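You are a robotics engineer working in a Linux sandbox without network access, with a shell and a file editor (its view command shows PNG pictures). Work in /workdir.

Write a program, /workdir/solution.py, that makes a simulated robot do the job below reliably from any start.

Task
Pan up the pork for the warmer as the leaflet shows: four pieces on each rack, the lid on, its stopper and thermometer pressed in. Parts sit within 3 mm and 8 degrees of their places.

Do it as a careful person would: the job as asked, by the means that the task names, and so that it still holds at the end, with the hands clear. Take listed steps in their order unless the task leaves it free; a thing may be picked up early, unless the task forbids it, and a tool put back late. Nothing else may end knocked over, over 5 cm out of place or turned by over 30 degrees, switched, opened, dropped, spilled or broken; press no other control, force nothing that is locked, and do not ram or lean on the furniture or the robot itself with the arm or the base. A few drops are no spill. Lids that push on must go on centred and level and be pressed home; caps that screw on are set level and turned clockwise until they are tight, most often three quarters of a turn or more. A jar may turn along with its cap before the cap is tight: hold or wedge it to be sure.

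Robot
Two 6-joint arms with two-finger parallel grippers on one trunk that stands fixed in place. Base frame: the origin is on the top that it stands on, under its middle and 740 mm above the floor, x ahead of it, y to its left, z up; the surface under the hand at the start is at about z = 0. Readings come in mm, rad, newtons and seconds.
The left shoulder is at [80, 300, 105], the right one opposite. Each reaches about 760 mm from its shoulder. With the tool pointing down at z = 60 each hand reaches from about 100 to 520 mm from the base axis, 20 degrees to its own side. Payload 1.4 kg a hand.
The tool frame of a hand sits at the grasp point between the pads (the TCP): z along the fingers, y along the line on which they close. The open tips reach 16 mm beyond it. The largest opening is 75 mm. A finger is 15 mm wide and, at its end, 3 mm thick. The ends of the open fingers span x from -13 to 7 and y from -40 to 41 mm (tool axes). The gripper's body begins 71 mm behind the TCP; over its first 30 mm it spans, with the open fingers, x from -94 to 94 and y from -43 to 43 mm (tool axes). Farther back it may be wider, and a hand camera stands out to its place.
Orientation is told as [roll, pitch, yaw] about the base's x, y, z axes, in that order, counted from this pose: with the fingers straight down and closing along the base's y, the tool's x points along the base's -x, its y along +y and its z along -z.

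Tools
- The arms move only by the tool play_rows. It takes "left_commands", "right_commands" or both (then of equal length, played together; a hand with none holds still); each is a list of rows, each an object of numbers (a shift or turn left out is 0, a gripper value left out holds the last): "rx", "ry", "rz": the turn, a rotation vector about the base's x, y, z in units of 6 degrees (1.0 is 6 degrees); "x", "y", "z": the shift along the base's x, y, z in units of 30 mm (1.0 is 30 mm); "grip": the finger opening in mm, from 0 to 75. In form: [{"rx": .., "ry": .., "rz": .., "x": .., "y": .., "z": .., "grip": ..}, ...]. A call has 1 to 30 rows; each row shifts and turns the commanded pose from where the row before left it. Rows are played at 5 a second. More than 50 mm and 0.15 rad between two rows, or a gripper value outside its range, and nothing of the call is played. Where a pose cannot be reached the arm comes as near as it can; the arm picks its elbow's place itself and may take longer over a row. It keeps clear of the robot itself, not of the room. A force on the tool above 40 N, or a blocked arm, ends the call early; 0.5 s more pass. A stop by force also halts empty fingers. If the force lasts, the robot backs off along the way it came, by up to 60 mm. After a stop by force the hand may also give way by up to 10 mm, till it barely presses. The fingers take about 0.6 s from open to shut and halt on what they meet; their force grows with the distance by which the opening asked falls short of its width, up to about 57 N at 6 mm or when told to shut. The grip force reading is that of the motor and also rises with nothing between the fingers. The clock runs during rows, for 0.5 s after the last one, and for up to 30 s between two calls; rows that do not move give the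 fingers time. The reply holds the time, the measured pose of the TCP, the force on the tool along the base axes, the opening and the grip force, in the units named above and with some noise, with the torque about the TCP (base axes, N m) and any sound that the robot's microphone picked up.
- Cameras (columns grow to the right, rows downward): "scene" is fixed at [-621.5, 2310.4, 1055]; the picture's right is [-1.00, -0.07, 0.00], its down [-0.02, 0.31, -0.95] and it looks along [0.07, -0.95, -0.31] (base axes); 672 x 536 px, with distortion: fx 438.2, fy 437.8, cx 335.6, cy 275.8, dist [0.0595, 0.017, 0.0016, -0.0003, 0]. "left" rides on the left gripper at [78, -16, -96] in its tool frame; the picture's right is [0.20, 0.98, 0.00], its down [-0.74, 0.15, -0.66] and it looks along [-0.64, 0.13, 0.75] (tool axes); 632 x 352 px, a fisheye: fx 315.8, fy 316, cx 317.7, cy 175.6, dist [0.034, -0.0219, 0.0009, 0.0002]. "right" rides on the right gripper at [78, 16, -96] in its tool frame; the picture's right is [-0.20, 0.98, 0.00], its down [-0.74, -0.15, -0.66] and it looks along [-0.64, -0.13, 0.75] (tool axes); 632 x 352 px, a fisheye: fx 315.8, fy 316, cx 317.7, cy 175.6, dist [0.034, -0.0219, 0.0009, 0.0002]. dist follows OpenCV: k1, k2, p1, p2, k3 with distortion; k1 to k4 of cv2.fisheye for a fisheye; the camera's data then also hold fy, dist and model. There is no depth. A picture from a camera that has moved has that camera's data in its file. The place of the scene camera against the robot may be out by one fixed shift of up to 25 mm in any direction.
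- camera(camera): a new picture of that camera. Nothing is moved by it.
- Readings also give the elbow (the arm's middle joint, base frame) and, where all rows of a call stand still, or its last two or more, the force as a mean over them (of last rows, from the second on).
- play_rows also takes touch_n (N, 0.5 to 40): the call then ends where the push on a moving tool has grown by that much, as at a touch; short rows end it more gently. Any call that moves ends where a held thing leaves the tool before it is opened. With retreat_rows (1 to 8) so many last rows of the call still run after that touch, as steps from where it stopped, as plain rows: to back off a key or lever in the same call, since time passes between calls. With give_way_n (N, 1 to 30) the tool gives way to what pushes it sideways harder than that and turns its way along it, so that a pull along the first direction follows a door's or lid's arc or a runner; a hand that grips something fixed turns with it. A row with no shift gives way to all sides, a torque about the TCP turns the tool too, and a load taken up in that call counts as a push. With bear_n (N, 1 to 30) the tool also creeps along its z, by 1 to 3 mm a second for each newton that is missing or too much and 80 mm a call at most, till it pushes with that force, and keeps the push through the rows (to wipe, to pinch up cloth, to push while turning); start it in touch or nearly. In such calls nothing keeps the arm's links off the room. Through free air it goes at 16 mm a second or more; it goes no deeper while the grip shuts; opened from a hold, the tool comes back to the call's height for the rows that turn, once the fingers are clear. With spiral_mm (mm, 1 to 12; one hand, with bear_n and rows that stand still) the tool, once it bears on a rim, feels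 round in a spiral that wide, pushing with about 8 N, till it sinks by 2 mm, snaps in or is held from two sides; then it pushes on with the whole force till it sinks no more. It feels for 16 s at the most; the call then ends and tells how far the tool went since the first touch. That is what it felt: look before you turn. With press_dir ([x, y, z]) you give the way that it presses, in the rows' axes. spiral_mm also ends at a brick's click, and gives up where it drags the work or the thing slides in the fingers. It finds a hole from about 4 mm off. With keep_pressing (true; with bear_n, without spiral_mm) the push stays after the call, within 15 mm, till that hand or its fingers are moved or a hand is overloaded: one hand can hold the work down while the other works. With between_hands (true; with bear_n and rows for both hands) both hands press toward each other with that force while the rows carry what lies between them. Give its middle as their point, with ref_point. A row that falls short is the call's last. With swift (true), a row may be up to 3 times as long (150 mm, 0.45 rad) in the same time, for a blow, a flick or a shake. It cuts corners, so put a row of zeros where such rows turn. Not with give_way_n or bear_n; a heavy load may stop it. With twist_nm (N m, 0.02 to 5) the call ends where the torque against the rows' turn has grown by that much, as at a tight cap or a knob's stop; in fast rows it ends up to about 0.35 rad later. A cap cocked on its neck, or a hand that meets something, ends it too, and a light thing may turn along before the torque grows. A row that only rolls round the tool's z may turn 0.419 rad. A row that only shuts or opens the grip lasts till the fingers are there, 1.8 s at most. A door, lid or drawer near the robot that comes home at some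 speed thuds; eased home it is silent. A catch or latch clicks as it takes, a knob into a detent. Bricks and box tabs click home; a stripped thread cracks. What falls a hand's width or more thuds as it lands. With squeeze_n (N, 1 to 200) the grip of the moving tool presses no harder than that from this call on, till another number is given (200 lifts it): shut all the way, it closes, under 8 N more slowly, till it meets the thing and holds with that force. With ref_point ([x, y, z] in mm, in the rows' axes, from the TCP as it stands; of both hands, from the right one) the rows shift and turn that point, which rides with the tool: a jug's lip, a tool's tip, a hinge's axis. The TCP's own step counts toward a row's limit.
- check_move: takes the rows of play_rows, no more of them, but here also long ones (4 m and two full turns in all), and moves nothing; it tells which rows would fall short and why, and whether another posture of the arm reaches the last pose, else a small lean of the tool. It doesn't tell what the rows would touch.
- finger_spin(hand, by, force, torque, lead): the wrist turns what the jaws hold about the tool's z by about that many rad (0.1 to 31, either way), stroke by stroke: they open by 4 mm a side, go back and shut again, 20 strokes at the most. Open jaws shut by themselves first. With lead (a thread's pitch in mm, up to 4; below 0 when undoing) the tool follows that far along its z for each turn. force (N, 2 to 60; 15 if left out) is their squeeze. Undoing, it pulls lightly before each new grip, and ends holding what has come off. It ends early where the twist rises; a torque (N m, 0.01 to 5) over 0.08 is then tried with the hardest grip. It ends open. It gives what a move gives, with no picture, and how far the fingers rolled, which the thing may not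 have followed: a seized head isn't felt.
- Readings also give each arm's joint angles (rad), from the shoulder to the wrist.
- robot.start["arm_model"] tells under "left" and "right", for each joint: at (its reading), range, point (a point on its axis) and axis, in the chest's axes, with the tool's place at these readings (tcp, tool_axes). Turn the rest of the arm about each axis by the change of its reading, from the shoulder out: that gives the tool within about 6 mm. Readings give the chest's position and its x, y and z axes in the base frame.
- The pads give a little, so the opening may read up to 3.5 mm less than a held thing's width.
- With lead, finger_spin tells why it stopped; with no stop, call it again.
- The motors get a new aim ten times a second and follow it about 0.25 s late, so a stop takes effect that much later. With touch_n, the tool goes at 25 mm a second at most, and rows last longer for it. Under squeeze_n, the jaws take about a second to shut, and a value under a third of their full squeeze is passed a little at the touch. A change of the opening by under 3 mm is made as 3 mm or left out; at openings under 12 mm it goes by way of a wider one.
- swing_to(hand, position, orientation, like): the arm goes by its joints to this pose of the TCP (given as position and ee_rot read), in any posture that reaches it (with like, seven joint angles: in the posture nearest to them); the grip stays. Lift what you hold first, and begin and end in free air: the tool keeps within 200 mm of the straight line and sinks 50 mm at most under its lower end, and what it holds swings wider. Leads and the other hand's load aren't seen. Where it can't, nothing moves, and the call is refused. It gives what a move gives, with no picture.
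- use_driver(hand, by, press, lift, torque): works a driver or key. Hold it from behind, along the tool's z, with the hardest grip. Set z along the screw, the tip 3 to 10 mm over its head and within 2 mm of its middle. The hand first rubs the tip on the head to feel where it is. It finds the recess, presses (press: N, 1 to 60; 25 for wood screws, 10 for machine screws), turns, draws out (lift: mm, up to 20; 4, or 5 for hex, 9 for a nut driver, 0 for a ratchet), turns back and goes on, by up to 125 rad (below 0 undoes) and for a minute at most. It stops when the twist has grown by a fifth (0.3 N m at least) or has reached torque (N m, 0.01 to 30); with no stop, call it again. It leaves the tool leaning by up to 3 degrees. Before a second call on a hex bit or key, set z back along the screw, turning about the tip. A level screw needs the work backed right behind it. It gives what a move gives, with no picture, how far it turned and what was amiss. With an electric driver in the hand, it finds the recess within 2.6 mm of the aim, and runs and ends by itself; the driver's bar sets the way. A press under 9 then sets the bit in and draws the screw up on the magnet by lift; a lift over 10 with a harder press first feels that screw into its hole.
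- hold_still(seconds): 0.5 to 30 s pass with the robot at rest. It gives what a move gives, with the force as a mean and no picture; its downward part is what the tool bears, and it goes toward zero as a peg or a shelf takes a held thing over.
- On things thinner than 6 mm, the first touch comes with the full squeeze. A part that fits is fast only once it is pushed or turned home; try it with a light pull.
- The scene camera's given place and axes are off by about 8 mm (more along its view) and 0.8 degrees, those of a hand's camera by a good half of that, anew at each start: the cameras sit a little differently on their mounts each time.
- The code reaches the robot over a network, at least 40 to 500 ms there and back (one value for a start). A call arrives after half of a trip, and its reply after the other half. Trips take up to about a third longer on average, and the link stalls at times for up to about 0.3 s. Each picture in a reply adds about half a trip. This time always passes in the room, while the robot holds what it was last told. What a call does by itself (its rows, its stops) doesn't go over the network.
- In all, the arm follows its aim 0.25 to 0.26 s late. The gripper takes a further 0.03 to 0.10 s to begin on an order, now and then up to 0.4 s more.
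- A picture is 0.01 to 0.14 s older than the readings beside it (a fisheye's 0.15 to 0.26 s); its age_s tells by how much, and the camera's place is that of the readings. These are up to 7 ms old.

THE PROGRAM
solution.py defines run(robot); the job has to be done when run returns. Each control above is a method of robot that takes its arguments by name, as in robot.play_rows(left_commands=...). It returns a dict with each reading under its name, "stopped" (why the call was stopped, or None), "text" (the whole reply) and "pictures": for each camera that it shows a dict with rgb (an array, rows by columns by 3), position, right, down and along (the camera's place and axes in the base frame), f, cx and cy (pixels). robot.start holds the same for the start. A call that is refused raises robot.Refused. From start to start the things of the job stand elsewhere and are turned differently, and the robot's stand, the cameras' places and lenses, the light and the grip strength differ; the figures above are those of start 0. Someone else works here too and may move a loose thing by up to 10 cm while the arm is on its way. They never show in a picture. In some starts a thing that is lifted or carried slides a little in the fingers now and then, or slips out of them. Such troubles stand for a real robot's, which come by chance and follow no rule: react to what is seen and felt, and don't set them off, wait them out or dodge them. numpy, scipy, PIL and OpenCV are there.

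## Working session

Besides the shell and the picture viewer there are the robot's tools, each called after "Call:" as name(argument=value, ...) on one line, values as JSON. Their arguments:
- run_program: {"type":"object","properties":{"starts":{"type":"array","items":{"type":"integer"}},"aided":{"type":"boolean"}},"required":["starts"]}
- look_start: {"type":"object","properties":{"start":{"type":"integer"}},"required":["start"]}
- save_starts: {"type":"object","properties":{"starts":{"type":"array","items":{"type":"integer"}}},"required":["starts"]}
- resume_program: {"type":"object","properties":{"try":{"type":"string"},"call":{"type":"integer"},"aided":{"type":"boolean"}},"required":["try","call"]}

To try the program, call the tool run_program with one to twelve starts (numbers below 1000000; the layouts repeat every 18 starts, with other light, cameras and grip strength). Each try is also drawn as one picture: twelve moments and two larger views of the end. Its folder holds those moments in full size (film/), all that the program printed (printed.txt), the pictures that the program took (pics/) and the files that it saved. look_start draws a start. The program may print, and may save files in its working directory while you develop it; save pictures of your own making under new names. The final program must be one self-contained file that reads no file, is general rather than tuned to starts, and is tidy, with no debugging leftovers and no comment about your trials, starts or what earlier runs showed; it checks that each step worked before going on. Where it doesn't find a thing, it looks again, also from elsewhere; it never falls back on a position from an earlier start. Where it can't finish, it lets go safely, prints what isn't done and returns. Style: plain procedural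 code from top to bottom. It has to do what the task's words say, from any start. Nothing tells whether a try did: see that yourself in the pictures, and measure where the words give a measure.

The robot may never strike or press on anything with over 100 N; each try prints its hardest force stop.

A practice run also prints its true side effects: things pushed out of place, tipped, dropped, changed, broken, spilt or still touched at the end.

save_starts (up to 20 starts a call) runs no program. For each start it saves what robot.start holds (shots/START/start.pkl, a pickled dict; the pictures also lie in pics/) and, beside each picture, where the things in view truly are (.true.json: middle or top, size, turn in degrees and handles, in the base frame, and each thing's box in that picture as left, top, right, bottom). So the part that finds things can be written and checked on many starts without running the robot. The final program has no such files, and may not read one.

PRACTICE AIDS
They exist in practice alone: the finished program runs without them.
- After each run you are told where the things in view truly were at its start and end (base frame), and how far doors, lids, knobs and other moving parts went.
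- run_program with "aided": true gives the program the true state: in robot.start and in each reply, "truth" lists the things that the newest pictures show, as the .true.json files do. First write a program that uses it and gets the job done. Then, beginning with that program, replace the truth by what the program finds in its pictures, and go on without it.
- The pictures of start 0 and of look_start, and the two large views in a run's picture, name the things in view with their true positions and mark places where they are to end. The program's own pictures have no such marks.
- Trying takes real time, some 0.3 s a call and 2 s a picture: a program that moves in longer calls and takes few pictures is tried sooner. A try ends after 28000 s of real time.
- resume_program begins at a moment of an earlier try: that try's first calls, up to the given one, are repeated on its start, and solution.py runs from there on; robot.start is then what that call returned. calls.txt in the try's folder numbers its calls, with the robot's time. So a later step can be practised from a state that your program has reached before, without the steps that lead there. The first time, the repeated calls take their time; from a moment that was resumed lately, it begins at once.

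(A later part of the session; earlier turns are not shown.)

```bash
cd /workdir; wc -l src/*.py; cat src/j_plan.py
```

```text
   183 src/a_base.py
   162 src/b_models.py
   170 src/c_fit.py
    73 src/d_search.py
   291 src/e_filter.py
   179 src/f_find.py
    88 src/f_roll.py
   127 src/g_space.py
   145 src/h_move.py
   270 src/i_look.py
   261 src/j_plan.py
   235 src/k_handle.py
   111 src/l_job.py
  2295 total
# ------------------------------------------------------------------ grasps and plans

BACKED_OFF = shift(15, 0, -65)
FIRST_LIFT, MOST_SAG = 45.0, 41.0
NO_PLAN = Record(cost=np.inf)
PARKED_ARM = np.array([slab(125, 125, 125, 0, 350)])


def grasp_family(points, tip_depth, jaws, pitches, tilts=(0, 1, 1), yaws=(0,), leeway=0, frame=shift()):
    """Grasps round each (x, z, cost) point in a frame of a thing, which the finger tips pass by tip_depth.

    jaws are the openings before and in the grip.  The hand pitches about the line on which it closes and
    tilts across it; both are given in degrees as the largest angle, the step, and the angle that counts as
    one unit of cost.  Gaps may be leeway mm tighter than usual.
    """
    poses, costs = [], []
    pitch_range, tilt_range = (np.arange(-most, most + 1, step) for most, step, _ in (pitches, tilts))
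    for (x, z, cost), yaw, pitch, tilt in product(points, yaws, pitch_range, tilt_range):
        beyond = np.clip((tip_depth - 6 * abs(np.sin(pitch * DEG))) / np.cos(pitch * DEG), 3.5, 14)
        attitude = turn(2, yaw * DEG) @ turn(0, tilt * DEG) @ turn(1, pitch * DEG) @ FINGERS_DOWN
        poses.append(frame @ shift(x, 0, z) @ attitude @ shift(z=beyond - 16))
        costs.append(cost + (pitch / pitches[2]) ** 2 + abs(tilt) / tilts[2])
    return Record(poses=np.array(poses), costs=np.array(costs), opening=jaws[0], width=jaws[1], leeway=leeway)


def tab_grasps(deck):
    return (grasp_family([(0, deck + 22, 0)], 12, (36, 4), (48, 4, 40), yaws=[90]),
            grasp_family([(0, deck + 24, 10)], 10, (24, 4), (56, 2, 40), (6, 6, 3), yaws=[90], leeway=3))


def set_handling(kind, *families, alike=2, squeeze=200, sway=12 * DEG, engages=8, press=0, accuracy=1.4,
                 relay_cost=2.5, laid=None):
    """How a kind is held, the usual grasps first; it is alike in so many headings and may sway so far on the way.

    It meets its place from the height engages, is pressed in with press newtons and has to sit within accuracy.
    Putting it down on the way costs relay_cost; it is then let go at one of the tilts laid.
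    """
    vars(kind).update(families=families, turns=turn(2, np.arange(alike) * 2 * np.pi / alike), squeeze=squeeze,
                      sway=sway, engages=engages, press=press, accuracy=accuracy, relay_cost=relay_cost,
                      laid=[tipped(kind.bodies, degrees) for degrees in laid] if laid else [shift()])


set_handling(PORK, grasp_family([(0, 20, 0)], 10.5, (56, 42), (50, 10, 40), (10, 10, 8)),
             grasp_family([(0, 20, 4), (0, 26, 4.5), (0, 30, 6), (-15, 26, 6), (15, 26, 6)], 10.5, (50, 42),
                          (50, 10, 40), (30, 10, 12)),
             grasp_family([(0, 22, 12), (0, 26, 12)], 7, (49, 42), (40, 20, 40), (45, 15, 30), leeway=3),
             squeeze=25, sway=np.pi)
TIPPING = grasp_family([(0, PORK_AXIS, 0)], 7, (55, 42), (40, 10, 30), (24, 48, 60), leeway=1.5)
TIPPING_ANGLE = 48 * DEG
set_handling(LOW_RACK, *tab_grasps(LOW_DECK))
set_handling(TALL_RACK, *tab_grasps(TALL_DECK))
set_handling(LID, grasp_family([(0, HANDLE_Z, 0)], 14, (44, 12), (49, 7, 50), (49, 7, 60), yaws=[0, 180]),
             grasp_family([(0, HANDLE_Z, 10)], 12, (32, 12), (52, 8, 50), (52, 8, 60), yaws=[0, 180], leeway=2),
             alike=1, engages=14, accuracy=3.2)
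set_handling(STOPPER, grasp_family([(0, 22, 0)], 7, (31, 16), (56, 4, 30)),
             grasp_family([(0, 22, 4)], 6, (26, 16), (60, 4, 30), leeway=3),
             grasp_family([(0, 22, 8)], 6, (31, 16), (120, 8, 60), leeway=2),
             alike=36, sway=np.pi, engages=12, press=22, relay_cost=4, laid=(0, 62))
set_handling(THERMOMETER, grasp_family([(0, 32, 0), (0, 35, 1)], 5, (58, 42), (56, 4, 40)),
             grasp_family([(0, 32, 4)], 8, (58, 42), (56, 4, 40), (16, 8, 8)),
             grasp_family([(0, 14, 6)], 5, (36, 12), (0, 1, 1), (30, 15, 5), yaws=[0, 180],
                          frame=shift(z=33) @ turn(0, np.pi / 2)),
             grasp_family([(0, 33, 10)], 6, (51, 42), (60, 4, 40), (8, 8, 8), leeway=3),
             grasp_family([(0, 30, 14)], 5, (54, 42), (144, 3, 90), leeway=2),
             alike=36, sway=np.pi, engages=25, press=18, relay_cost=8, laid=(56, 81))


def pose_of(place):
    return place.parent.pose @ place.offset if place.parent else place.offset


def stroke_costs(arm, strokes, around, opening, wanted, leeway):
    """What tight joints and tight gaps make strokes of four tool poses cost; infinite where they can't be made."""
    costs = np.full(wanted.shape, np.inf)
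    joints = joints_for(arm, strokes[wanted])
    room, gap = joint_room(joints).min(1), np.zeros(len(joints))
    reached = room > 0.05 - leeway / 100
    gap[reached] = clearance(arm, joints[reached].reshape(-1, 6), around, opening).reshape(-1, 4).min(1)
    tightness = (4 * np.maximum(0.25 - room, 0) + 10 * np.maximum(0.65 - joints[..., 2].min(1), 0)
                 + 0.15 * np.maximum(7 - gap, 0) + np.maximum(-gap, 0))
    costs[wanted] = np.where(reached & (gap > 0.5 - leeway), tightness, np.inf)
    return costs


def stroke(pose, step):
    return np.array([nudge(pose, share * step) for share in np.linspace(0, 1, 4)])


def force_costs(arm, tools, push, opening):
    """The cost of a push, or of a pull if negative: it grows as the wrist yields, and is high if the robot refuses."""
    joints = joints_for(arm, tools)
    aims = braced(arm, joints, push + weight(arm))
    here, there = (links(arm.hand, angles)[..., 6, :3, 3] for angles in (joints, aims))
    possible = can_be_commanded(arm, aims, opening) & (there[..., 2] - here[..., 2] < MOST_SAG)
    return 3 * length(aims - joints) + 5 * ~possible


def ways_up(arm, kind, pose, around, rise):
    """The strokes by which a thing may leave a pose, each with its cost and the cheapest first.

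    With a rise it must go straight up by so much, and may tip a little where the wrist can't keep it level.
    Without, it may go aslant, toward the arm or out from under something.
    """
    inward, across = unit(np.array([(mount(arm.hand) - pose)[:3, 3], pose[:3, 1]]) * [1, 1, 0])
    if rise:
        return [(tip / 4, stroke(pose, np.r_[rise * (1 + tip / 60) * UP, tip * DEG * np.cross(UP, inward)]))
                for tip in (0, 7, 12)]
    ways, points = [], hull(kind)
    for slant in (np.zeros(3), 0.4 * inward, 0.9 * inward, 0.5 * across, -0.5 * across):
        poses = stroke(pose, np.r_[FIRST_LIFT * (UP + slant), 0, 0, 0])
        gap = distance_to(around, carry(poses[1:], points), 4).min()
        if gap > 3 or not slant.any():
            ways.append((length(slant) + np.clip(1 - gap, 0, 2), poses))
    return sorted(ways, key=lambda way: way[0])


def access(world, arm, thing, pose, family, place=None, useful=True):
    """Per useful grasp, the best way to take a thing that has this pose, or to set it down there if that is a place."""
    kind, around = thing.kind, obstacles(world, thing) + [(mount(other_arm(world, arm).hand), PARKED_ARM)]
    turns, grasps, leeway = kind.turns, family.poses, family.leeway
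    tools = pose @ turns[:, None] @ grasps
    balls = hand_balls(arm, family.opening)
    gaps = distance_to([(shift(), kind.slabs)], carry(grasps, balls[:, 1:4]), 20) - balls[:, 4]
    fits = useful & (gaps > -3 * leeway).all(1)
    backing = tools[:, :, None] @ stroke(shift(), difference(BACKED_OFF, shift()))
    costs = stroke_costs(arm, backing, around, family.opening, np.tile(fits, (len(turns), 1)), leeway)
    reached, push = np.isfinite(costs), kind.press if place and place.parent and kind.press else -9.81 * kind.mass
    costs[reached] += 2 * like_failures(arm, tools[reached]) + force_costs(arm, tools[reached], push, family.width)
    lifts, lift_costs = np.zeros(costs.shape + (4, 4)), np.full(costs.shape, np.inf)
    for cost, poses in ways_up(arm, kind, pose, around, place and place.rise):
        wanted, lift = np.isfinite(costs) & np.isinf(lift_costs), poses @ inverse(pose)
        lifts[wanted] = lift[-1]
        lifted = lift @ tools[:, :, None]
        lift_costs[wanted] = cost + stroke_costs(arm, lifted, around, family.width, wanted, leeway)[wanted]
    best = (costs + lift_costs).argmin(0), np.arange(len(grasps))
    return Record(family=family, costs=(costs + lift_costs)[best], turns=turns[best[0]], lifts=lifts[best],
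                  joints=np.nan_to_num(solve_joints(arm.hand, tools[best])))


def transfer(arm, thing, place, taking, giving):
    family = taking.family
    costs = family.costs + taking.costs + giving.costs + np.sum((giving.joints - taking.joints)[:, 3:] ** 2, 1) / 12
    best = costs.argmin()
    return Record(arm=arm, thing=thing, place=place, cost=costs[best], lift=taking.lifts[best], family=family,
                  grasp=taking.turns[best] @ family.poses[best], roll=0.0)


def possible_grasps(ways):
    return np.isfinite([way.costs for way in ways]).any(0)


def is_possible(way):
    return np.isfinite(way.costs).any()


def loose(world, kind):
    return [thing for thing in world.things if thing.kind is kind and not thing.place and thing.pose is not None]


def cheapest(plans):
    return min(plans, key=lambda plan: plan.cost, default=NO_PLAN)


def free_spots(world, thing):
    """Places on the grate or the table where a thing would lie free, and could roll, those between the arms first."""
    kind, around, points = thing.kind, obstacles(world, thing), hull(thing.kind)
    grates = [inverse(grate.pose) for grate in loose(world, GRATE) if kind is PORK]
    draws = world.random.uniform((90, -300, 0), (560, 620, 2 * np.pi), (3000, 3))
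    draws = draws[np.argsort(np.hypot(draws[:, 0] - 280, draws[:, 1]) * world.random.uniform(1, 3, len(draws)))]
    for room, (x, y, yaw) in product((45, 30, 15) if suspected_roll(thing) or len(kind.rests) > 1 else (15,), draws):
        pose = shift(x, y) @ turn(2, yaw) @ world.random.choice(kind.laid)
        footprint = carry(pose, points)
        on_grate = any(np.all(np.abs(carry(grate, footprint)[:, :2]) + room < (161, 143)) for grate in grates)
        on_table = np.all((footprint[:, :2] > world.table[0]) & (footprint[:, :2] < world.table[1]))
        others = [solid for solid in around if solid is not TABLE and not (on_grate and solid[1] is GRATE.slabs)]
        pose[2, 3] += GRATE_TOP * on_grate
        if on_table and distance_to(others, carry(pose, points), room).min() > room:
            yield Record(kind=kind, parent=None, offset=pose, rise=30)


def relays(world, thing, places, family, roll=0.0):
    """Plans that undo a thing's roll and bring it to a free spot from which an arm can take it on to a place."""
    arms, plans = list(world.arms.values()), []
    taking = {arm: access(world, arm, thing, thing.pose @ rolled(roll), family) for arm in arms}
    if not any(map(is_possible, taking.values())):
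        return []
    for later in thing.kind.families:
        giving = {arm: [access(world, arm, thing, pose_of(place), later, place) for place in places] for arm in arms}
        if any(possible_grasps(ways).any() for ways in giving.values()):
            break
    for spot in islice(free_spots(world, thing), 60):
        there = {arm: access(world, arm, thing, spot.offset, later, None, possible_grasps(giving[arm])) for arm in arms}
        onward = cheapest(transfer(arm, thing, place, there[arm], way)
                          for arm in arms for place, way in zip(places, giving[arm]))
        if np.isfinite(onward.cost):
            there = {arm: access(world, arm, thing, spot.offset, family, spot, possible_grasps([taking[arm]]))
                     for arm in arms}
            plan = cheapest(transfer(arm, thing, spot, taking[arm], there[arm]) for arm in arms)
            plan.cost = thing.kind.relay_cost + plan.cost / 3 + onward.cost + 0.5 * (spot.offset[2, 3] < GRATE_TOP)
            plan.grasp, plan.roll = rolled(roll) @ plan.grasp, roll
            plans += [plan] * int(np.isfinite(plan.cost))
        if len(plans) == 10:
            break
    return plans


def choose_transfer(world, things, places):
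    """The best way to get one of these things to one of these places, or to a spot on the way there."""
    kind, plans = things[0].kind, []
    for family in kind.families:
        if cheapest(plans).cost < family.costs.min() + 2.5:
            break
        effort = dict.fromkeys(things, np.inf)
        for arm in world.arms.values():
            taking = {thing: access(world, arm, thing, thing.pose, family) for thing in things}
            effort = {thing: min(effort[thing], (family.costs + taking[thing].costs).min()) for thing in things}
            for place in places:
                giving = access(world, arm, things[0], pose_of(place), family, place, possible_grasps(taking.values()))
                plans += [transfer(arm, thing, place, taking[thing], giving) for thing in things]
        if cheapest(plans).cost > family.costs.min() + kind.relay_cost + 1:
            plans += relays(world, min(things, key=effort.get), places, family)
    return cheapest(plans)


def clearing(world, thing):
    """Plans that take the loose part which lies closest to a thing out of the way."""
    points = carry(thing.pose, hull(thing.kind))
    gaps = {(other, place): distance_to(solids([other]), points, 80).min() for step in world.steps for place in step[:1]
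            for other in loose(world, place.kind) if other is not thing and place.parent.pose is not None}
    return [plan for other, place in sorted(gaps, key=gaps.get)[:1] if gaps[other, place] < 80
            for plan in relays(world, other, [place], other.kind.families[0])]


def ways_forward(world, things, places):
    """Plans toward getting one of these things to one of these places: for upright ones first, then for rolled ones."""
    upright = [thing for thing in things if not suspected_roll(thing)]
    checked = [thing for thing in upright if thing.checked]
    for choice in filter(None, (checked, [thing for thing in upright if thing not in checked])):
        yield choose_transfer(world, choice, places)
    doubtful = [thing for thing in things if suspected_roll(thing)]
    for thing in doubtful:
        yield cheapest(relays(world, thing, places, TIPPING, suspected_roll(thing) * TIPPING_ANGLE))
    for family, thing in product(PORK.families, doubtful):
        yield cheapest(relays(world, thing, places, family))


def choose_lid_heading(world, seat):
    """The lid fits either way round: take the way in which it and then its fittings are easiest to put on."""
    places, costs = [seat] + [step[0] for step in world.steps if step[0].parent.kind is LID], []
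    for offset in (seat.offset, seat.offset @ turn(2, np.pi)):
        memory, seat.offset, total = remember(world), offset, 0.0
        for place in places:
            for thing in loose(world, place.kind):
                total += min(choose_transfer(world, [thing], [place]).cost, 100)
                thing.pose = pose_of(place)
        recall(world, memory)
        costs.append(total)
    if costs[0] < costs[1]:
        seat.offset = seat.offset @ turn(2, np.pi)
```

```bash
cd /workdir; cat src/l_job.py; cat dev/np1.py; cat dev/mk.sh
```

```text
# ------------------------------------------------------------------ the job

LID_SEAT = 55.0
SLOTS = (-104.7, -40.0, 40.0, 104.7)
MOST_SECONDS, MOST_ACTIONS = 2700, 200


def steps_of_the_leaflet(world):
    """The places to fill, step by step."""
    pan, low_rack, tall_rack, lid = (next(thing for thing in world.things if thing.kind is kind)
                                     for kind in (PAN, LOW_RACK, TALL_RACK, LID))

    def place(kind, parent, offset, rise):
        return Record(kind=kind, parent=parent, offset=offset, rise=rise)

    def slots(rack, deck, rise):
        return [place(PORK, rack, shift(x, 0, deck + 1.2) @ turn(2, np.pi / 2), rise) for x in SLOTS]

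    return [[place(LOW_RACK, pan, shift(z=PAN_FLOOR), 78)], slots(low_rack, LOW_DECK, 65),
            [place(TALL_RACK, pan, shift(z=PAN_FLOOR), 78)], slots(tall_rack, TALL_DECK, 52),
            [place(LID, pan, shift(z=LID_SEAT), 50)],
            [place(STOPPER, lid, shift(-GROMMET_X, 0, GROMMET_Z - 7.9), 30)],
            [place(THERMOMETER, lid, shift(GROMMET_X, 0, GROMMET_Z - 21.5), 40)]]


def is_off(world, thing):
    """Whether a placed thing should be taken again: not if it has snapped in, and less readily if it carries others."""
    if thing.kind.press:
        return thing.checked and not thing.snapped and (thing.corrections < 2 or misfit(thing)[1] > 2)
    allowed = np.array([thing.kind.accuracy, max(1.4 * thing.kind.accuracy, 3), 5 * DEG])
    allowed *= 1.2 ** (thing.corrections + 2 * bool(riders(world, thing))) if thing.corrections < 4 else 3
    return thing.checked and (np.any(misfit(thing) > allowed) or suspected_roll(thing) != 0)


def advance(world, things, places):
    """Take one step toward getting one of these things to one of these places; false if there is none."""
    plan = next((plan for plan in ways_forward(world, things, places) if np.isfinite(plan.cost)), NO_PLAN)
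    unchecked = [thing for thing in things if not thing.checked]
    if plan is NO_PLAN and unchecked:
        inspect(world, unchecked[0])
        return True
    if plan is NO_PLAN:
        plan = cheapest(plan for thing in things for plan in clearing(world, thing))
    if plan is NO_PLAN:
        return False
    if plan.thing.checked:
        attempt(world, plan)
    else:
        inspect(world, plan.thing)
    return True


def work_on(world, places):
    """Do the next thing toward having a thing at each place, inspected and not off; false if nothing can be done."""
    kind, parent = places[0].kind, places[0].parent
    placed = [thing for thing in world.things if thing.place in places]
    empty = [place for place in places if place not in [thing.place for thing in placed]]
    off, things = [thing for thing in placed if is_off(world, thing)], loose(world, kind)
    if parent.pose is None or (empty and not things):
        find_missing(world, tour(world, 0.1))
    elif pan_in_doubt(world):
        inspect(world, world.pan)
    elif off:
        return advance(world, off[:1], [off[0].place])
    elif empty:
        if kind is LID and things[0].checked:
            choose_lid_heading(world, empty[0])
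        return advance(world, things, empty)
    else:
        inspect(world, next(thing for thing in placed if not thing.checked))
    return True


def open_steps(world):
    """The steps that are not done; what is covered, and a rack that carries pork, is left as it is."""
    done = [thing.place for thing in riders(world, world.pan) if thing.covered
            or (thing.kind is not LID and riders(world, thing)) or (thing.checked and not is_off(world, thing))]
    return [places for places in world.steps if any(place not in done for place in places)]


def assemble(world):
    """Work on the first step that is not done, till all are or several searches for a plan have found none."""
    vain_searches = 0
    for _ in range(MOST_ACTIONS):
        if not open_steps(world) or world.clock > MOST_SECONDS or vain_searches == 6:
            return
        try:
            vain_searches = 0 if work_on(world, open_steps(world)[0]) else vain_searches + 1
        except Setback as setback:
            print("setback:", setback)


def describe(place):
    return f"{place.kind.name} on the {place.parent.kind.name}"


def run(robot):
    world = new_world(robot)
    survey(world)
    world.steps = steps_of_the_leaflet(world)
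    assemble(world)
    for thing in riders(world, world.pan):
        sideways, _, angle = misfit(thing)
        print(f"{describe(thing.place)}: off by {sideways:.1f} mm and {angle / DEG:.0f} degrees")
    for places in open_steps(world):
        print("not done:", describe(places[0]))
    for arm in world.arms.values():
        with suppress(Setback):
            make_room(world, arm)


from snap import *
import sys,time
np.set_printoptions(precision=1,suppress=True,linewidth=220)
def world_after(run,n,name=None,idx=None):
    w,a,rgb,T=snap(run,n);t=w.things[idx] if idx is not None else [t for t in w.things if t.kind.name==name][0]
    v=look(w,a,t);return w,t,v,T,rgb
if __name__=='__main__':
    w,t,v,T,rgb=world_after('027_start206',786,'thermometer');print(t.pose,[u for u in T if 'therm' in u['name']],w.table)
    cv2.imwrite('/workdir/v/a.jpg',rgb[...,::-1])
    for i,f in enumerate(t.kind.families):
        for arm in w.arms.values():
            way=access(w,arm,t,t.pose,f);print(i,arm.hand,np.isfinite(way.costs).sum(),way.costs.min())
    arm=w.arms['right'];f=t.kind.families[4];tools=t.pose@t.kind.turns[:,None]@f.poses
    lean=np.degrees(np.arccos(-tools[...,2,2]));J=joints_for(arm,tools);room=joint_room(J)
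    ok=room>0.03;print('reach',ok.sum(),lean[ok].min(),lean[ok].max())
    gap=clearance(arm,J[ok],obstacles(w,t),f.opening)
    for lo in range(30,100,6):
        m=(lean[ok]>=lo)&(lean[ok]<lo+6)
        if m.any(): print(lo,m.sum(),gap[m].max())
    w,t,v,T,rgb=world_after('027_start108',612,idx=7);measure_pork(w,v,t);print(misfit(t))
    for i,f in enumerate(t.kind.families):
        for arm in w.arms.values():
            a=access(w,arm,t,t.pose,f);b=access(w,arm,t,pose_of(t.place),f,t.place);c=access(w,arm,t,t.pose,f,t.place)
            print(i,arm.hand,'take',np.isfinite(a.costs).sum(),'give',np.isfinite(b.costs).sum(),'take like give',np.isfinite(c.costs).sum())
#!/bin/bash
# [MODE=x] mk.sh [run call] : development build;  mk.sh final : clean build
cd /workdir
cat src/[a-y]_*.py > solution.py
[ "$1" = final ] && exit
cat dev/shim.py >> solution.py
[ -n "$1" ] && sed -i "s|^_RESUME = None|_RESUME = ('/workdir/runs/$1', $2)|" solution.py
[ -n "$CAP" ] && sed -i "s|^_CAP = .*|_CAP = $CAP|" solution.py
[ -n "$MODE" ] && sed -i "s|^_MODE = None|_MODE = '$MODE'|" solution.py
python3 -c "import solution"
```

```bash
cd /workdir; cat src/k_handle.py
```

```text
# ------------------------------------------------------------------ taking and setting down

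SET_DOWN = np.array([2.5, 2.5, 2.0, 1.5 * DEG, 1.5 * DEG, 3 * DEG])
HOPS = [(0, 0)] + [(radius * np.cos(angle), radius * np.sin(angle)) for radius, count in ((1.8, 5), (3.3, 8))
                   for angle in np.arange(count) * 6 * np.pi / count]


def goal_of(thing, place):
    """Of the poses that are right at a place, the one that heads most nearly as the thing does."""
    goals = pose_of(place) @ thing.kind.turns
    return goals[np.argmax(goals[:, :3, 0] @ thing.pose[:3, 0])]


def misfit(thing):
    """How far a thing is from its place: sideways, in height and in angle."""
    step = difference(thing.pose, goal_of(thing, thing.place))
    return np.array([length(step[:2]), abs(step[2]), length(step[3:5] if thing.kind.period == 0 else step[3:])])


def grasp(world, plan):
    """Close the fingers on a thing and take up its weight; false if it did not lie as the plan had it.

    A thing that shows from above but has twice not shown from the grasp is taken as it was measured from above.
    """
    arm, thing, planned = plan.arm, plan.thing, plan.thing.pose
    kind, suspicion, arm.family = thing.kind, suspected_roll(thing), plan.family
    make_room(world, arm)
    travel(world, arm, joints_for(arm, planned @ plan.grasp @ BACKED_OFF), plan.family.opening)
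    loosen(world, thing, WANDER * 2)
    has_to_show = thing.misses < 2
    look(world, arm, thing if has_to_show else None)
    thing.misses = thing.misses + 1 if has_to_show and not thing.seen else 0
    if thing.misses:
        raise Setback(f"the {kind.name} is not seen before the hand")
    change = difference(thing.pose @ plan.grasp, planned @ plan.grasp)
    if not thing.checked or length(change[:3]) > 9 or length(change[3:]) > 10 * DEG:
        return False
    slide(world, arm, thing.pose @ plan.grasp @ shift(0, 0, -30))
    slide(world, arm, thing.pose @ plan.grasp, 8, touch_n=20)
    if is_exact(kind):
        look(world, arm)
    if not thing.checked or not settle(world, arm, thing.pose @ plan.grasp, 1.2):
        raise Setback(f"the fingers did not get round the {kind.name}")
    grip(world, arm, 0, kind.squeeze)
    if not has_grip(arm):
        raise Setback(f"the fingers closed to {arm.opening:.0f} mm on the {kind.name}")
    if kind is PORK:
        note_pinch(arm, thing)
    if suspected_roll(thing) != suspicion:
        grip(world, arm, plan.family.opening)
        back_off(world, arm)
        loosen(world, thing, SET_DOWN)
        thing.checked = False
        return False
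    miss = difference(inverse(tool_pose(arm)) @ thing.pose @ plan.grasp, np.eye(4))
    in_the_fingers = nudge(np.eye(4), miss * [1, 0, 1, 0, 1, 0])
    thing.grip = thing.first_grip = in_the_fingers @ inverse(plan.grasp) @ rolled(plan.roll)
    move(world, thing, tool_pose(arm) @ thing.grip)
    if kind is PORK and not note_mottle(world, arm, thing):
        raise Setback("the pork is not seen between the fingers")
    arm.held, thing.place, thing.handled = thing, None, True
    take_weight(world, arm)
    return True


def way_in(world, arm, place):
    """How the thing, as it is held, can come down onto a place."""
    as_held = Record(poses=inverse(arm.held.grip)[None], opening=arm.family.opening, width=arm.family.width, leeway=4)
    return access(world, arm, arm.held, pose_of(place), as_held, place)


def pan_in_doubt(world):
    """Whether the open pan has to be looked at again before anything more goes into it."""
    return not world.pan.checked and not any(thing.kind is LID for thing in riders(world, world.pan))


def bring(world, arm, place):
    """Carry the held thing to above a place."""
    thing, way = arm.held, way_in(world, arm, place)
    if not is_possible(way):
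        raise Setback(f"the {thing.kind.name} can't be set down as it is held")
    travel(world, arm, joints_for(arm, way.lifts[0] @ pose_of(place) @ way.turns[0] @ inverse(thing.grip)))
    look(world, arm)
    if place.parent and pan_in_doubt(world):
        raise Setback("the pan is not where it was")
    settle(world, arm, way.lifts[0] @ goal_of(thing, place) @ inverse(thing.grip), 2.5)


def tool_over(thing, place, x, y, height):
    """The pose of the tool that holds a thing so far from its place."""
    return shift(x, y, height) @ goal_of(thing, place) @ inverse(thing.grip)


def find_hole(world, arm, place):
    """Set the tip of the held thermometer down lightly at one point after another till it sinks into its hole."""
    thing = arm.held
    for x, y in HOPS:
        settle(world, arm, tool_over(thing, place, x, y, thing.kind.engages))
        step = slide(world, arm, tool_over(thing, place, x, y, 11), 5)
        height = thing.pose[2, 3] - pose_of(place)[2, 3]
        if height < 17:
            return slide(world, arm, shift(z=5 - height) @ tool_pose(arm), 5)
        play(world, arm, [-step / 3] * 3)
    raise Setback("the thermometer missed its hole")


def lower(world, arm, place):
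    """Lower the held thing onto a place, or press it in; at a free spot it may land wherever it touches."""
    thing, kind = arm.held, arm.held.kind
    slide(world, arm, tool_over(thing, place, 0, 0, kind.engages), 10, touch_n=20)
    look(world, arm)
    if not settle(world, arm, tool_over(thing, place, 0, 0, kind.engages)):
        if place.parent:
            raise Setback(f"the {kind.name} meets something above its place")
    elif kind.press and place.parent:
        place.parent.checked = False
        if kind is THERMOMETER:
            find_hole(world, arm, place)
        else:
            slide(world, arm, tool_over(thing, place, 0, 0, 1), 5)
        thing.snapped = press(world, arm, 1.5 * kind.press)
    else:
        slide(world, arm, tool_over(thing, place, 0, 0, 1), 5)
        settle(world, arm, tool_over(thing, place, 0, 0, 1))


def back_off(world, arm):
    """Draw the hand back from its work, as far as the arm can."""
    tool = tool_pose(arm)
    with suppress(Setback):
        slide(world, arm, tool @ shift(0, 0, -25), 10)
        slide(world, arm, tool @ BACKED_OFF)


def release(world, arm, place):
    """Let go of the held thing at a place, draw back and look at it."""
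    thing, arm.held = arm.held, None
    forget(world, thing, lying_like(goal_of(thing, place), thing.pose), SET_DOWN)
    if place.parent and thing.kind in (TALL_RACK, LID):
        for other in world.things:
            other.covered = other.place is not None and other not in riders(world, thing)
    thing.place, thing.lay = place if place.parent else None, thing.pose[:3, 3]
    grip(world, arm, arm.family.opening)
    back_off(world, arm)
    look(world, arm, thing)


def still_holds(world, arm):
    note(world, world.robot.hold_still(seconds=0.5))
    return arm.held and has_grip(arm)


def set_down(world, plan, close_by):
    """Put the held thing at its place or, if that fails, at some free spot."""
    arm, thing = plan.arm, plan.thing
    spots = (spot for spot in islice(free_spots(world, thing), 200) if is_possible(way_in(world, arm, spot)))
    for place in chain([plan.place] * 2, islice(spots, 5)):
        before = tool_pose(arm)
        try:
            if not close_by:
                bring(world, arm, place)
            lower(world, arm, place)
        except Setback as setback:
            print("setback:", setback)
            close_by = False
            if not still_holds(world, arm):
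                raise
            if length((tool_pose(arm) - before)[:3, 3]) > 3:
                arm.failures.append(tool_pose(arm))
                with suppress(Setback):
                    slide(world, arm, shift(z=30) @ tool_pose(arm))
        else:
            world.pan.checked &= place is plan.place
            return release(world, arm, place)
    raise Setback(f"no spot for the {thing.kind.name}")


def carry_out(world, plan):
    """Take a thing to a place; one that is nearly there is only lifted a little."""
    arm, thing = plan.arm, plan.thing
    close_by = thing.place is plan.place and np.all(misfit(thing) < (10, 8, 12 * DEG))
    if grasp(world, plan):
        thing.corrections += close_by
        if not close_by:
            slide(world, arm, plan.lift @ tool_pose(arm), 12)
        set_down(world, plan, close_by)
        if plan.roll:
            note_tipping(thing, plan.roll)
        if plan.roll or not thing.seen:
            inspect(world, thing)


def touch_down(world, arm):
    """Lower the hand until what it holds rests on something."""
    with suppress(Setback):
        while settle(world, arm, shift(z=-12) @ tool_pose(arm), 4):
            pass


def landed(world, thing):
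    """The level pose in which a thing comes to stand when it falls straight down."""
    level, heights = lying_like(shift(), thing.pose), np.arange(0, max(thing.pose[2, 3], 0) + 10, 2.0)
    points = carry(level, hull(thing.kind))[:, None] + np.outer(heights, UP)
    gaps = distance_to(supports(world, thing), points, 1).min(0)
    return shift(z=np.max(heights * (gaps < 0.5))) @ level


def recover(world, plan):
    """Let go after a setback, draw the hand back and find the thing again."""
    arm, thing = plan.arm, plan.thing
    arm.failures.append(tool_pose(arm))
    if arm.held:
        if still_holds(world, arm):
            touch_down(world, arm)
        elif thing.kind is PORK:
            tumble(thing, 0.4)
        arm.held = None
        forget(world, thing, landed(world, thing), NEAR)
    if thing.pose is not None:
        with suppress(Setback):
            grip(world, arm, plan.family.opening)
        if distance_to(obstacles(world), tool_pose(arm)[None, :3, 3], 30)[0] < 30:
            back_off(world, arm)
        loosen(world, thing, SET_DOWN)
        inspect(world, thing)


def attempt(world, plan):
    try:
        carry_out(world, plan)
    except Setback as setback:
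        print("setback:", setback)
        recover(world, plan)
```

```bash
cd /workdir; cat src/g_space.py src/h_move.py
```

```text
# ------------------------------------------------------------------ free space

WALL_X = 768.0
TABLE = (shift(), np.array([slab(1500, 1500, 0, -500, 0)]))
WALL = (shift(WALL_X), np.array([slab(500, 1500, 0, 0, 1500, 500)]))
TRUNK = np.array([slab(55, 55, 55, 0, 110), slab(32, 32, 32, 0, 900)])
SHOULDER = np.array([slab(100, 36, 0, -105, -98), slab(40, 40, 40, -105, 35), slab(85, 85, 85, -30, 45)])
FIXTURES = [(shift(), TRUNK)] + [(mount(hand), SHOULDER) for hand in SIDE]
UPPER_ARM_BALLS = [(1, 0, 0, z, 36) for z in (70, 105, 140, 175, 210)]
ARM_BALLS = ([(2, 0, 0, 0, 42)] + [(2, -60, 0, z, 34) for z in (45, 95, 145, 195, 245)]
             + [(3, 0, 0, 37, 36), (4, 0, 0, 0, 36), (5, 0, 0, 42, 32)])
FINGER_HEEL = ((-76, -54), (-90, -58))
LEVERS = np.array([400, 400, 350, 230, 190, 130])
MARGIN_ON_THE_WAY, BENT_ELBOW = 18.0, 0.75


def hand_balls(arm, opening):
    """Balls that fill the gripper and its camera, as rows of link, x, y, z and radius."""
    balls = [(x, y, -86, 16) for x in (-9, -32, -55, -78) for y in (-27, 0, 27)]
    balls += [(25, 0, -105, 18), (55, 0, -112, 18)]
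    balls += [(*carry(arm.camera, np.array([[x, y, -12]]))[0], 13) for x in (-9, 9) for y in (-9, 9)]
    for z in (14.5, 10, 5, 0, -6, -13, -21, -30, -40, -51, -63):
        back, radius = (np.interp(-z, (-16, 10.4, 53.3), values) for values in ((-5.5, -27, -64), (1.3, 3.8, 12.7)))
        count = round((6.7 - back) / max(2 * radius, 5) + 0.5)
        balls += [(x, side * (opening / 2 + radius), z, radius) for side in (1, -1)
                  for x in np.linspace(back + radius, 6.7 - radius, count)]
    balls += [(x, side * (opening / 2 + y), z, 5.5) for x, z in FINGER_HEEL for y in (5.5, 20) for side in (1, -1)]
    return np.insert(balls, 0, 6, axis=1)


def hull(kind):
    """Points on the edges of a thing's slabs."""
    spacing = np.clip(kind.slabs[:, 3:5].max() / 6, 8, 18)
    return np.vstack([strip(loop(half_x + corner, half_y + corner, corner, z + side * half_z, x, y), spacing)[:, :3]
                      for x, y, z, half_x, half_y, half_z, corner, _ in kind.slabs for side in (-1, 1)])


def placed_balls(frames, balls):
    balls = np.array(balls, float)
    frames = frames[..., balls[:, 0].astype(int), :3, :]
    return np.einsum("...ij,...j->...i", frames[..., :3], balls[:, 1:4]) + frames[..., 3], balls[:, 4]


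def obstacles(world, skip=None):
    return [TABLE, WALL] + FIXTURES + solids(thing for thing in world.things if thing is not skip) + world.unexplored


def other_arm(world, arm):
    return world.arms["left" if arm.hand == "right" else "right"]


def as_solid(arm):
    balls = UPPER_ARM_BALLS + ARM_BALLS + [(6, x, 0, z, 48) for x, z in ((-55, -75), (0, -75), (65, -100), (-10, -20))]
    centres, radii = placed_balls(true_links(arm, arm.joints), balls)
    return shift(), np.array([slab(r, r, r, z - r, z + r, x, y) for (x, y, z), r in zip(centres, radii)])


def clearance(arm, joints, around, opening, load=None):
    """The gap that the arm, and the points of a load in its tool frame, leave at each of these postures."""
    balls = [ARM_BALLS, hand_balls(arm, opening)]
    if load is not None:
        balls.append(np.c_[np.full(len(load), 6), load, np.zeros(len(load))])
    gaps, beyond_robot = [], [solid for solid in around if not any(solid is fixture for fixture in FIXTURES)]
    for batch in np.array_split(joints, len(joints) // 100 + 1):
        frames = true_links(arm, batch)
        centres, radii = placed_balls(frames, np.vstack(balls))
        gap = distance_to(around, centres, 62)
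        own, own_radii = placed_balls(frames, UPPER_ARM_BALLS)
        hand = slice(len(ARM_BALLS), None)
        gap[:, hand] = np.minimum(gap[:, hand], (length(centres[:, hand, None] - own[:, None]) - own_radii).min(-1))
        gaps.append(np.hstack([gap - radii, distance_to(beyond_robot, own, 62) - own_radii]).min(-1))
    return np.concatenate(gaps)


def like_failures(arm, tools):
    """How much these poses of the tool resemble those in which something went wrong."""
    return sum(np.exp(-np.sum(((tools - failed)[..., :3, :] / [0.4, 0.4, 0.4, 100]) ** 2, (-2, -1)))
               for failed in arm.failures)


def load_of(arm):
    return carry(arm.held.grip, hull(arm.held.kind)) if arm.held else None


def route(world, arm, goal, opening):
    """Postures from the present one to goal whose straight connections are free and keep a load level."""
    around = obstacles(world, arm.held) + [as_solid(other_arm(world, arm))]
    ends, load, opening = np.array([arm.joints, goal]), load_of(arm), max(opening, arm.opening)
    end_gaps = clearance(arm, ends, around, opening, load) - 1.5

    def tilts(joints):
        return np.arccos(np.clip((links(arm.hand, joints)[:, 6] @ arm.held.grip)[:, 2, 2], -1, 1))

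    def free(joints):
        needed = np.minimum((end_gaps + 0.08 * length((joints[:, None] - ends) * LEVERS)).min(1), MARGIN_ON_THE_WAY)
        level = tilts(joints) < tilts(ends).max() + leeway * arm.held.kind.sway if arm.held else True
        return level & (clearance(arm, joints, around, opening, load) > needed)

    def connected(first, second):
        return free(np.linspace(first, second, int(length((second - first) * LEVERS) / 12) + 2)).all()

    for leeway, count, power in ((1, 400, 1), (1, 2000, 2), (2, 2000, 2), (3, 2000, 2)):
        if connected(*ends):
            return ends
        shares = np.clip(world.random.uniform(-0.3, 1.3, (count, 1)), 0, 1)
        strays = world.random.normal((0, -0.2, -0.1, 0, 0, 0), 0.35, (count, 6))
        vias = ends[0] + shares * (ends[1] - ends[0]) + strays * world.random.uniform(0.2, 1.3, (count, 1))
        vias = vias[(joint_room(vias) > 0.08) & (vias[:, 2] > min(BENT_ELBOW, *ends[:, 2]))]
        nodes = np.vstack([ends, vias[free(vias)][:90 * power]])
        costs, checked = (length((nodes[:, None] - nodes) * LEVERS) + 80) ** power, set()
        while len(checked) < 300:
            totals, previous = dijkstra(costs, indices=1, return_predecessors=True)
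            if np.isinf(totals[0]):
                break
            path = [0]
            while path[-1] != 1:
                path.append(previous[path[-1]])
            for edge in set(zip(path, path[1:])) - checked:
                checked.add(edge)
                if not connected(*nodes[list(edge)]):
                    costs[edge] = costs[edge[::-1]] = np.inf
                    break
            else:
                return nodes[path]
    raise Setback("no free way for the " + arm.hand + " arm")


# ------------------------------------------------------------------ moves

ROW_KEYS, ROW_UNIT = ("x", "y", "z", "rx", "ry", "rz"), np.array([30, 30, 30, 6 * DEG, 6 * DEG, 6 * DEG])
PARKED = np.array([-1.3, -0.3, 1.5, 1.4, 1.57, 0.0])
STIFFNESS = np.array([80, 80, 80, 10, 10, 10])


def send(world, arm, steps, opening=None, **options):
    """Play up to 30 shifts and turns of the tool."""
    grip = {} if opening is None else {"grip": float(opening)}
    rows = [dict(zip(ROW_KEYS, (step / ROW_UNIT).tolist()), **grip) for step in steps]
    try:
        return note(world, world.robot.play_rows(**{arm.hand + "_commands": rows}, **options))
    except world.robot.Refused as refusal:
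        raise Setback(f"a move was refused: {refusal}") from refusal


def shortfall(reply):
    return max(map(float, re.findall(r"short by ([\d.]+) mm", reply["text"])), default=0.0)


def has_grip(arm):
    return max(arm.family.width - 5, 2) < arm.opening < arm.family.width + 6


def play(world, arm, steps, opening=None, **options):
    """Play shifts and turns of the tool; any stop is a setback."""
    for first in range(0, len(steps), 30):
        reply = send(world, arm, steps[first:first + 30], opening, **options)
        if reply["stopped"]:
            raise Setback(f"the {arm.hand} arm was stopped: {reply['stopped']}")
        if arm.held and not has_grip(arm):
            raise Setback(f"the {arm.held.kind.name} has slipped")
        if shortfall(reply) > 6:
            raise Setback(f"the {arm.hand} arm fell short of its goal")


def weight(arm):
    return 9.81 * arm.held.kind.mass if arm.held else 0.0


def braced(arm, joints, push=0.0):
    """The angles to command so that the soft joints stay at these under the load and a push straight down."""
    frames = true_links(arm, joints)
    per_newton = (weight_torques(arm.hand, frames, 1 / 9.81) - weight_torques(arm.hand, frames)) / STIFFNESS
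    return joints + np.multiply(push - weight(arm), per_newton)


def steps_through(arm, postures):
    tools = links(arm.hand, postures)[:, 6]
    return [difference(after, before) for before, after in zip(tools, tools[1:])]


def eased(rows):
    """Shares of a way at the ends of at least this many rows, of which the first and the last are short."""
    sizes = np.r_[0, 0.5, np.ones(max(int(np.ceil(rows)) - 1, 0)), 0.5]
    return np.cumsum(sizes) / sizes.sum()


def travel(world, arm, goal, opening=None):
    """Go to a posture by a free way."""
    if joint_room(goal) < 0:
        raise Setback(f"out of the {arm.hand} arm's reach")
    for _ in range(2):
        postures = braced(arm, route(world, arm, goal, opening or 0))
        pace, steps = (32, 0.1) if arm.held else (46, 0.14), []
        for start, end in zip(postures, postures[1:]):
            shares = np.linspace(0, 1, 40)
            bits = np.reshape(steps_through(arm, start + np.outer(shares, end - start)), (-1, 2, 3))
            rows = np.r_[0, np.cumsum((length(bits) / pace).max(1))]
            shares = np.interp(eased(rows[-1]) * rows[-1], rows, shares)
            steps += steps_through(arm, start + np.outer(shares, end - start))
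        play(world, arm, steps + [np.zeros(6)], opening)
        if length(steps_through(arm, np.array([arm.joints, goal]))[0][:3]) < 20:
            break


def step_to(arm, tool):
    """The shift and turn to command so that the tool truly gets to this pose."""
    joints = joints_for(arm, tool) - arm.slack
    if joint_room(joints) < -0.03:
        raise Setback(f"out of the {arm.hand} arm's reach")
    return steps_through(arm, braced(arm, np.array([arm.joints, joints])))[0]


def slide(world, arm, tool, pace=15.0, **options):
    """Move the tool straight to a pose, by pace mm a row; gives the step that was commanded."""
    step = step_to(arm, tool)
    shares = np.diff(eased(max(length(step[:3]) / pace, length(step[3:]) / 0.06)))
    play(world, arm, np.r_[shares, 0][:, None] * step, **options)
    return step


def settle(world, arm, tool, within=0.6):
    """Take out what friction and sag have left of a move; false, and eased off again, if something is in the way."""
    lag = np.zeros(6)
    for allowed in within * np.linspace(1, 2.6, 10):
        if length(step_to(arm, tool) * [1, 1, 0.5, 40, 40, 40]) < allowed:
            break
        slide(world, arm, tool)
        lag += step_to(arm, tool)
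        if length(lag[:3]) > 11:
            play(world, arm, [-lag / 3] * 3)
            return False
    return True


def grip(world, arm, opening, squeeze=200):
    play(world, arm, [np.zeros(6)], opening, squeeze_n=squeeze)


def take_weight(world, arm):
    """Brace the arm for the thing that it has just gripped, without moving the tool."""
    postures = braced(arm, arm.joints, np.linspace(weight(arm), 0, 3)[:, None])
    play(world, arm, steps_through(arm, postures) + [np.zeros(6)])


def can_be_commanded(arm, postures, opening):
    """Which postures the robot accepts as an aim: those within its joints' ranges and clear of its own body."""
    return (joint_room(postures) > 0) & (clearance(arm, postures, FIXTURES, opening) > 6)


def press(world, arm, most):
    """Push straight down, harder and harder, and ease off again; true if something snapped home."""
    postures, snapped, done = braced(arm, arm.joints, np.arange(0, most + 1, 2)[:, None]), False, 0
    last = np.r_[can_be_commanded(arm, postures, arm.opening), False].argmin() - 1
    while not snapped and done < last:
        reply = send(world, arm, steps_through(arm, postures[done:min(done + 2, last) + 1]) + [np.zeros(6)])
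        snapped = "snap" in reply["text"]
        if reply["stopped"]:
            return snapped
        if shortfall(reply) > 3:
            break
        done = min(done + 2, last)
    play(world, arm, steps_through(arm, postures[np.r_[done:0:-2, 0]]) + [np.zeros(6)])
    return snapped


def make_room(world, arm):
    """Get the other arm out of this one's way."""
    other = other_arm(world, arm)
    if length((other.joints - PARKED) * LEVERS) > 40:
        travel(world, other, PARKED)
```

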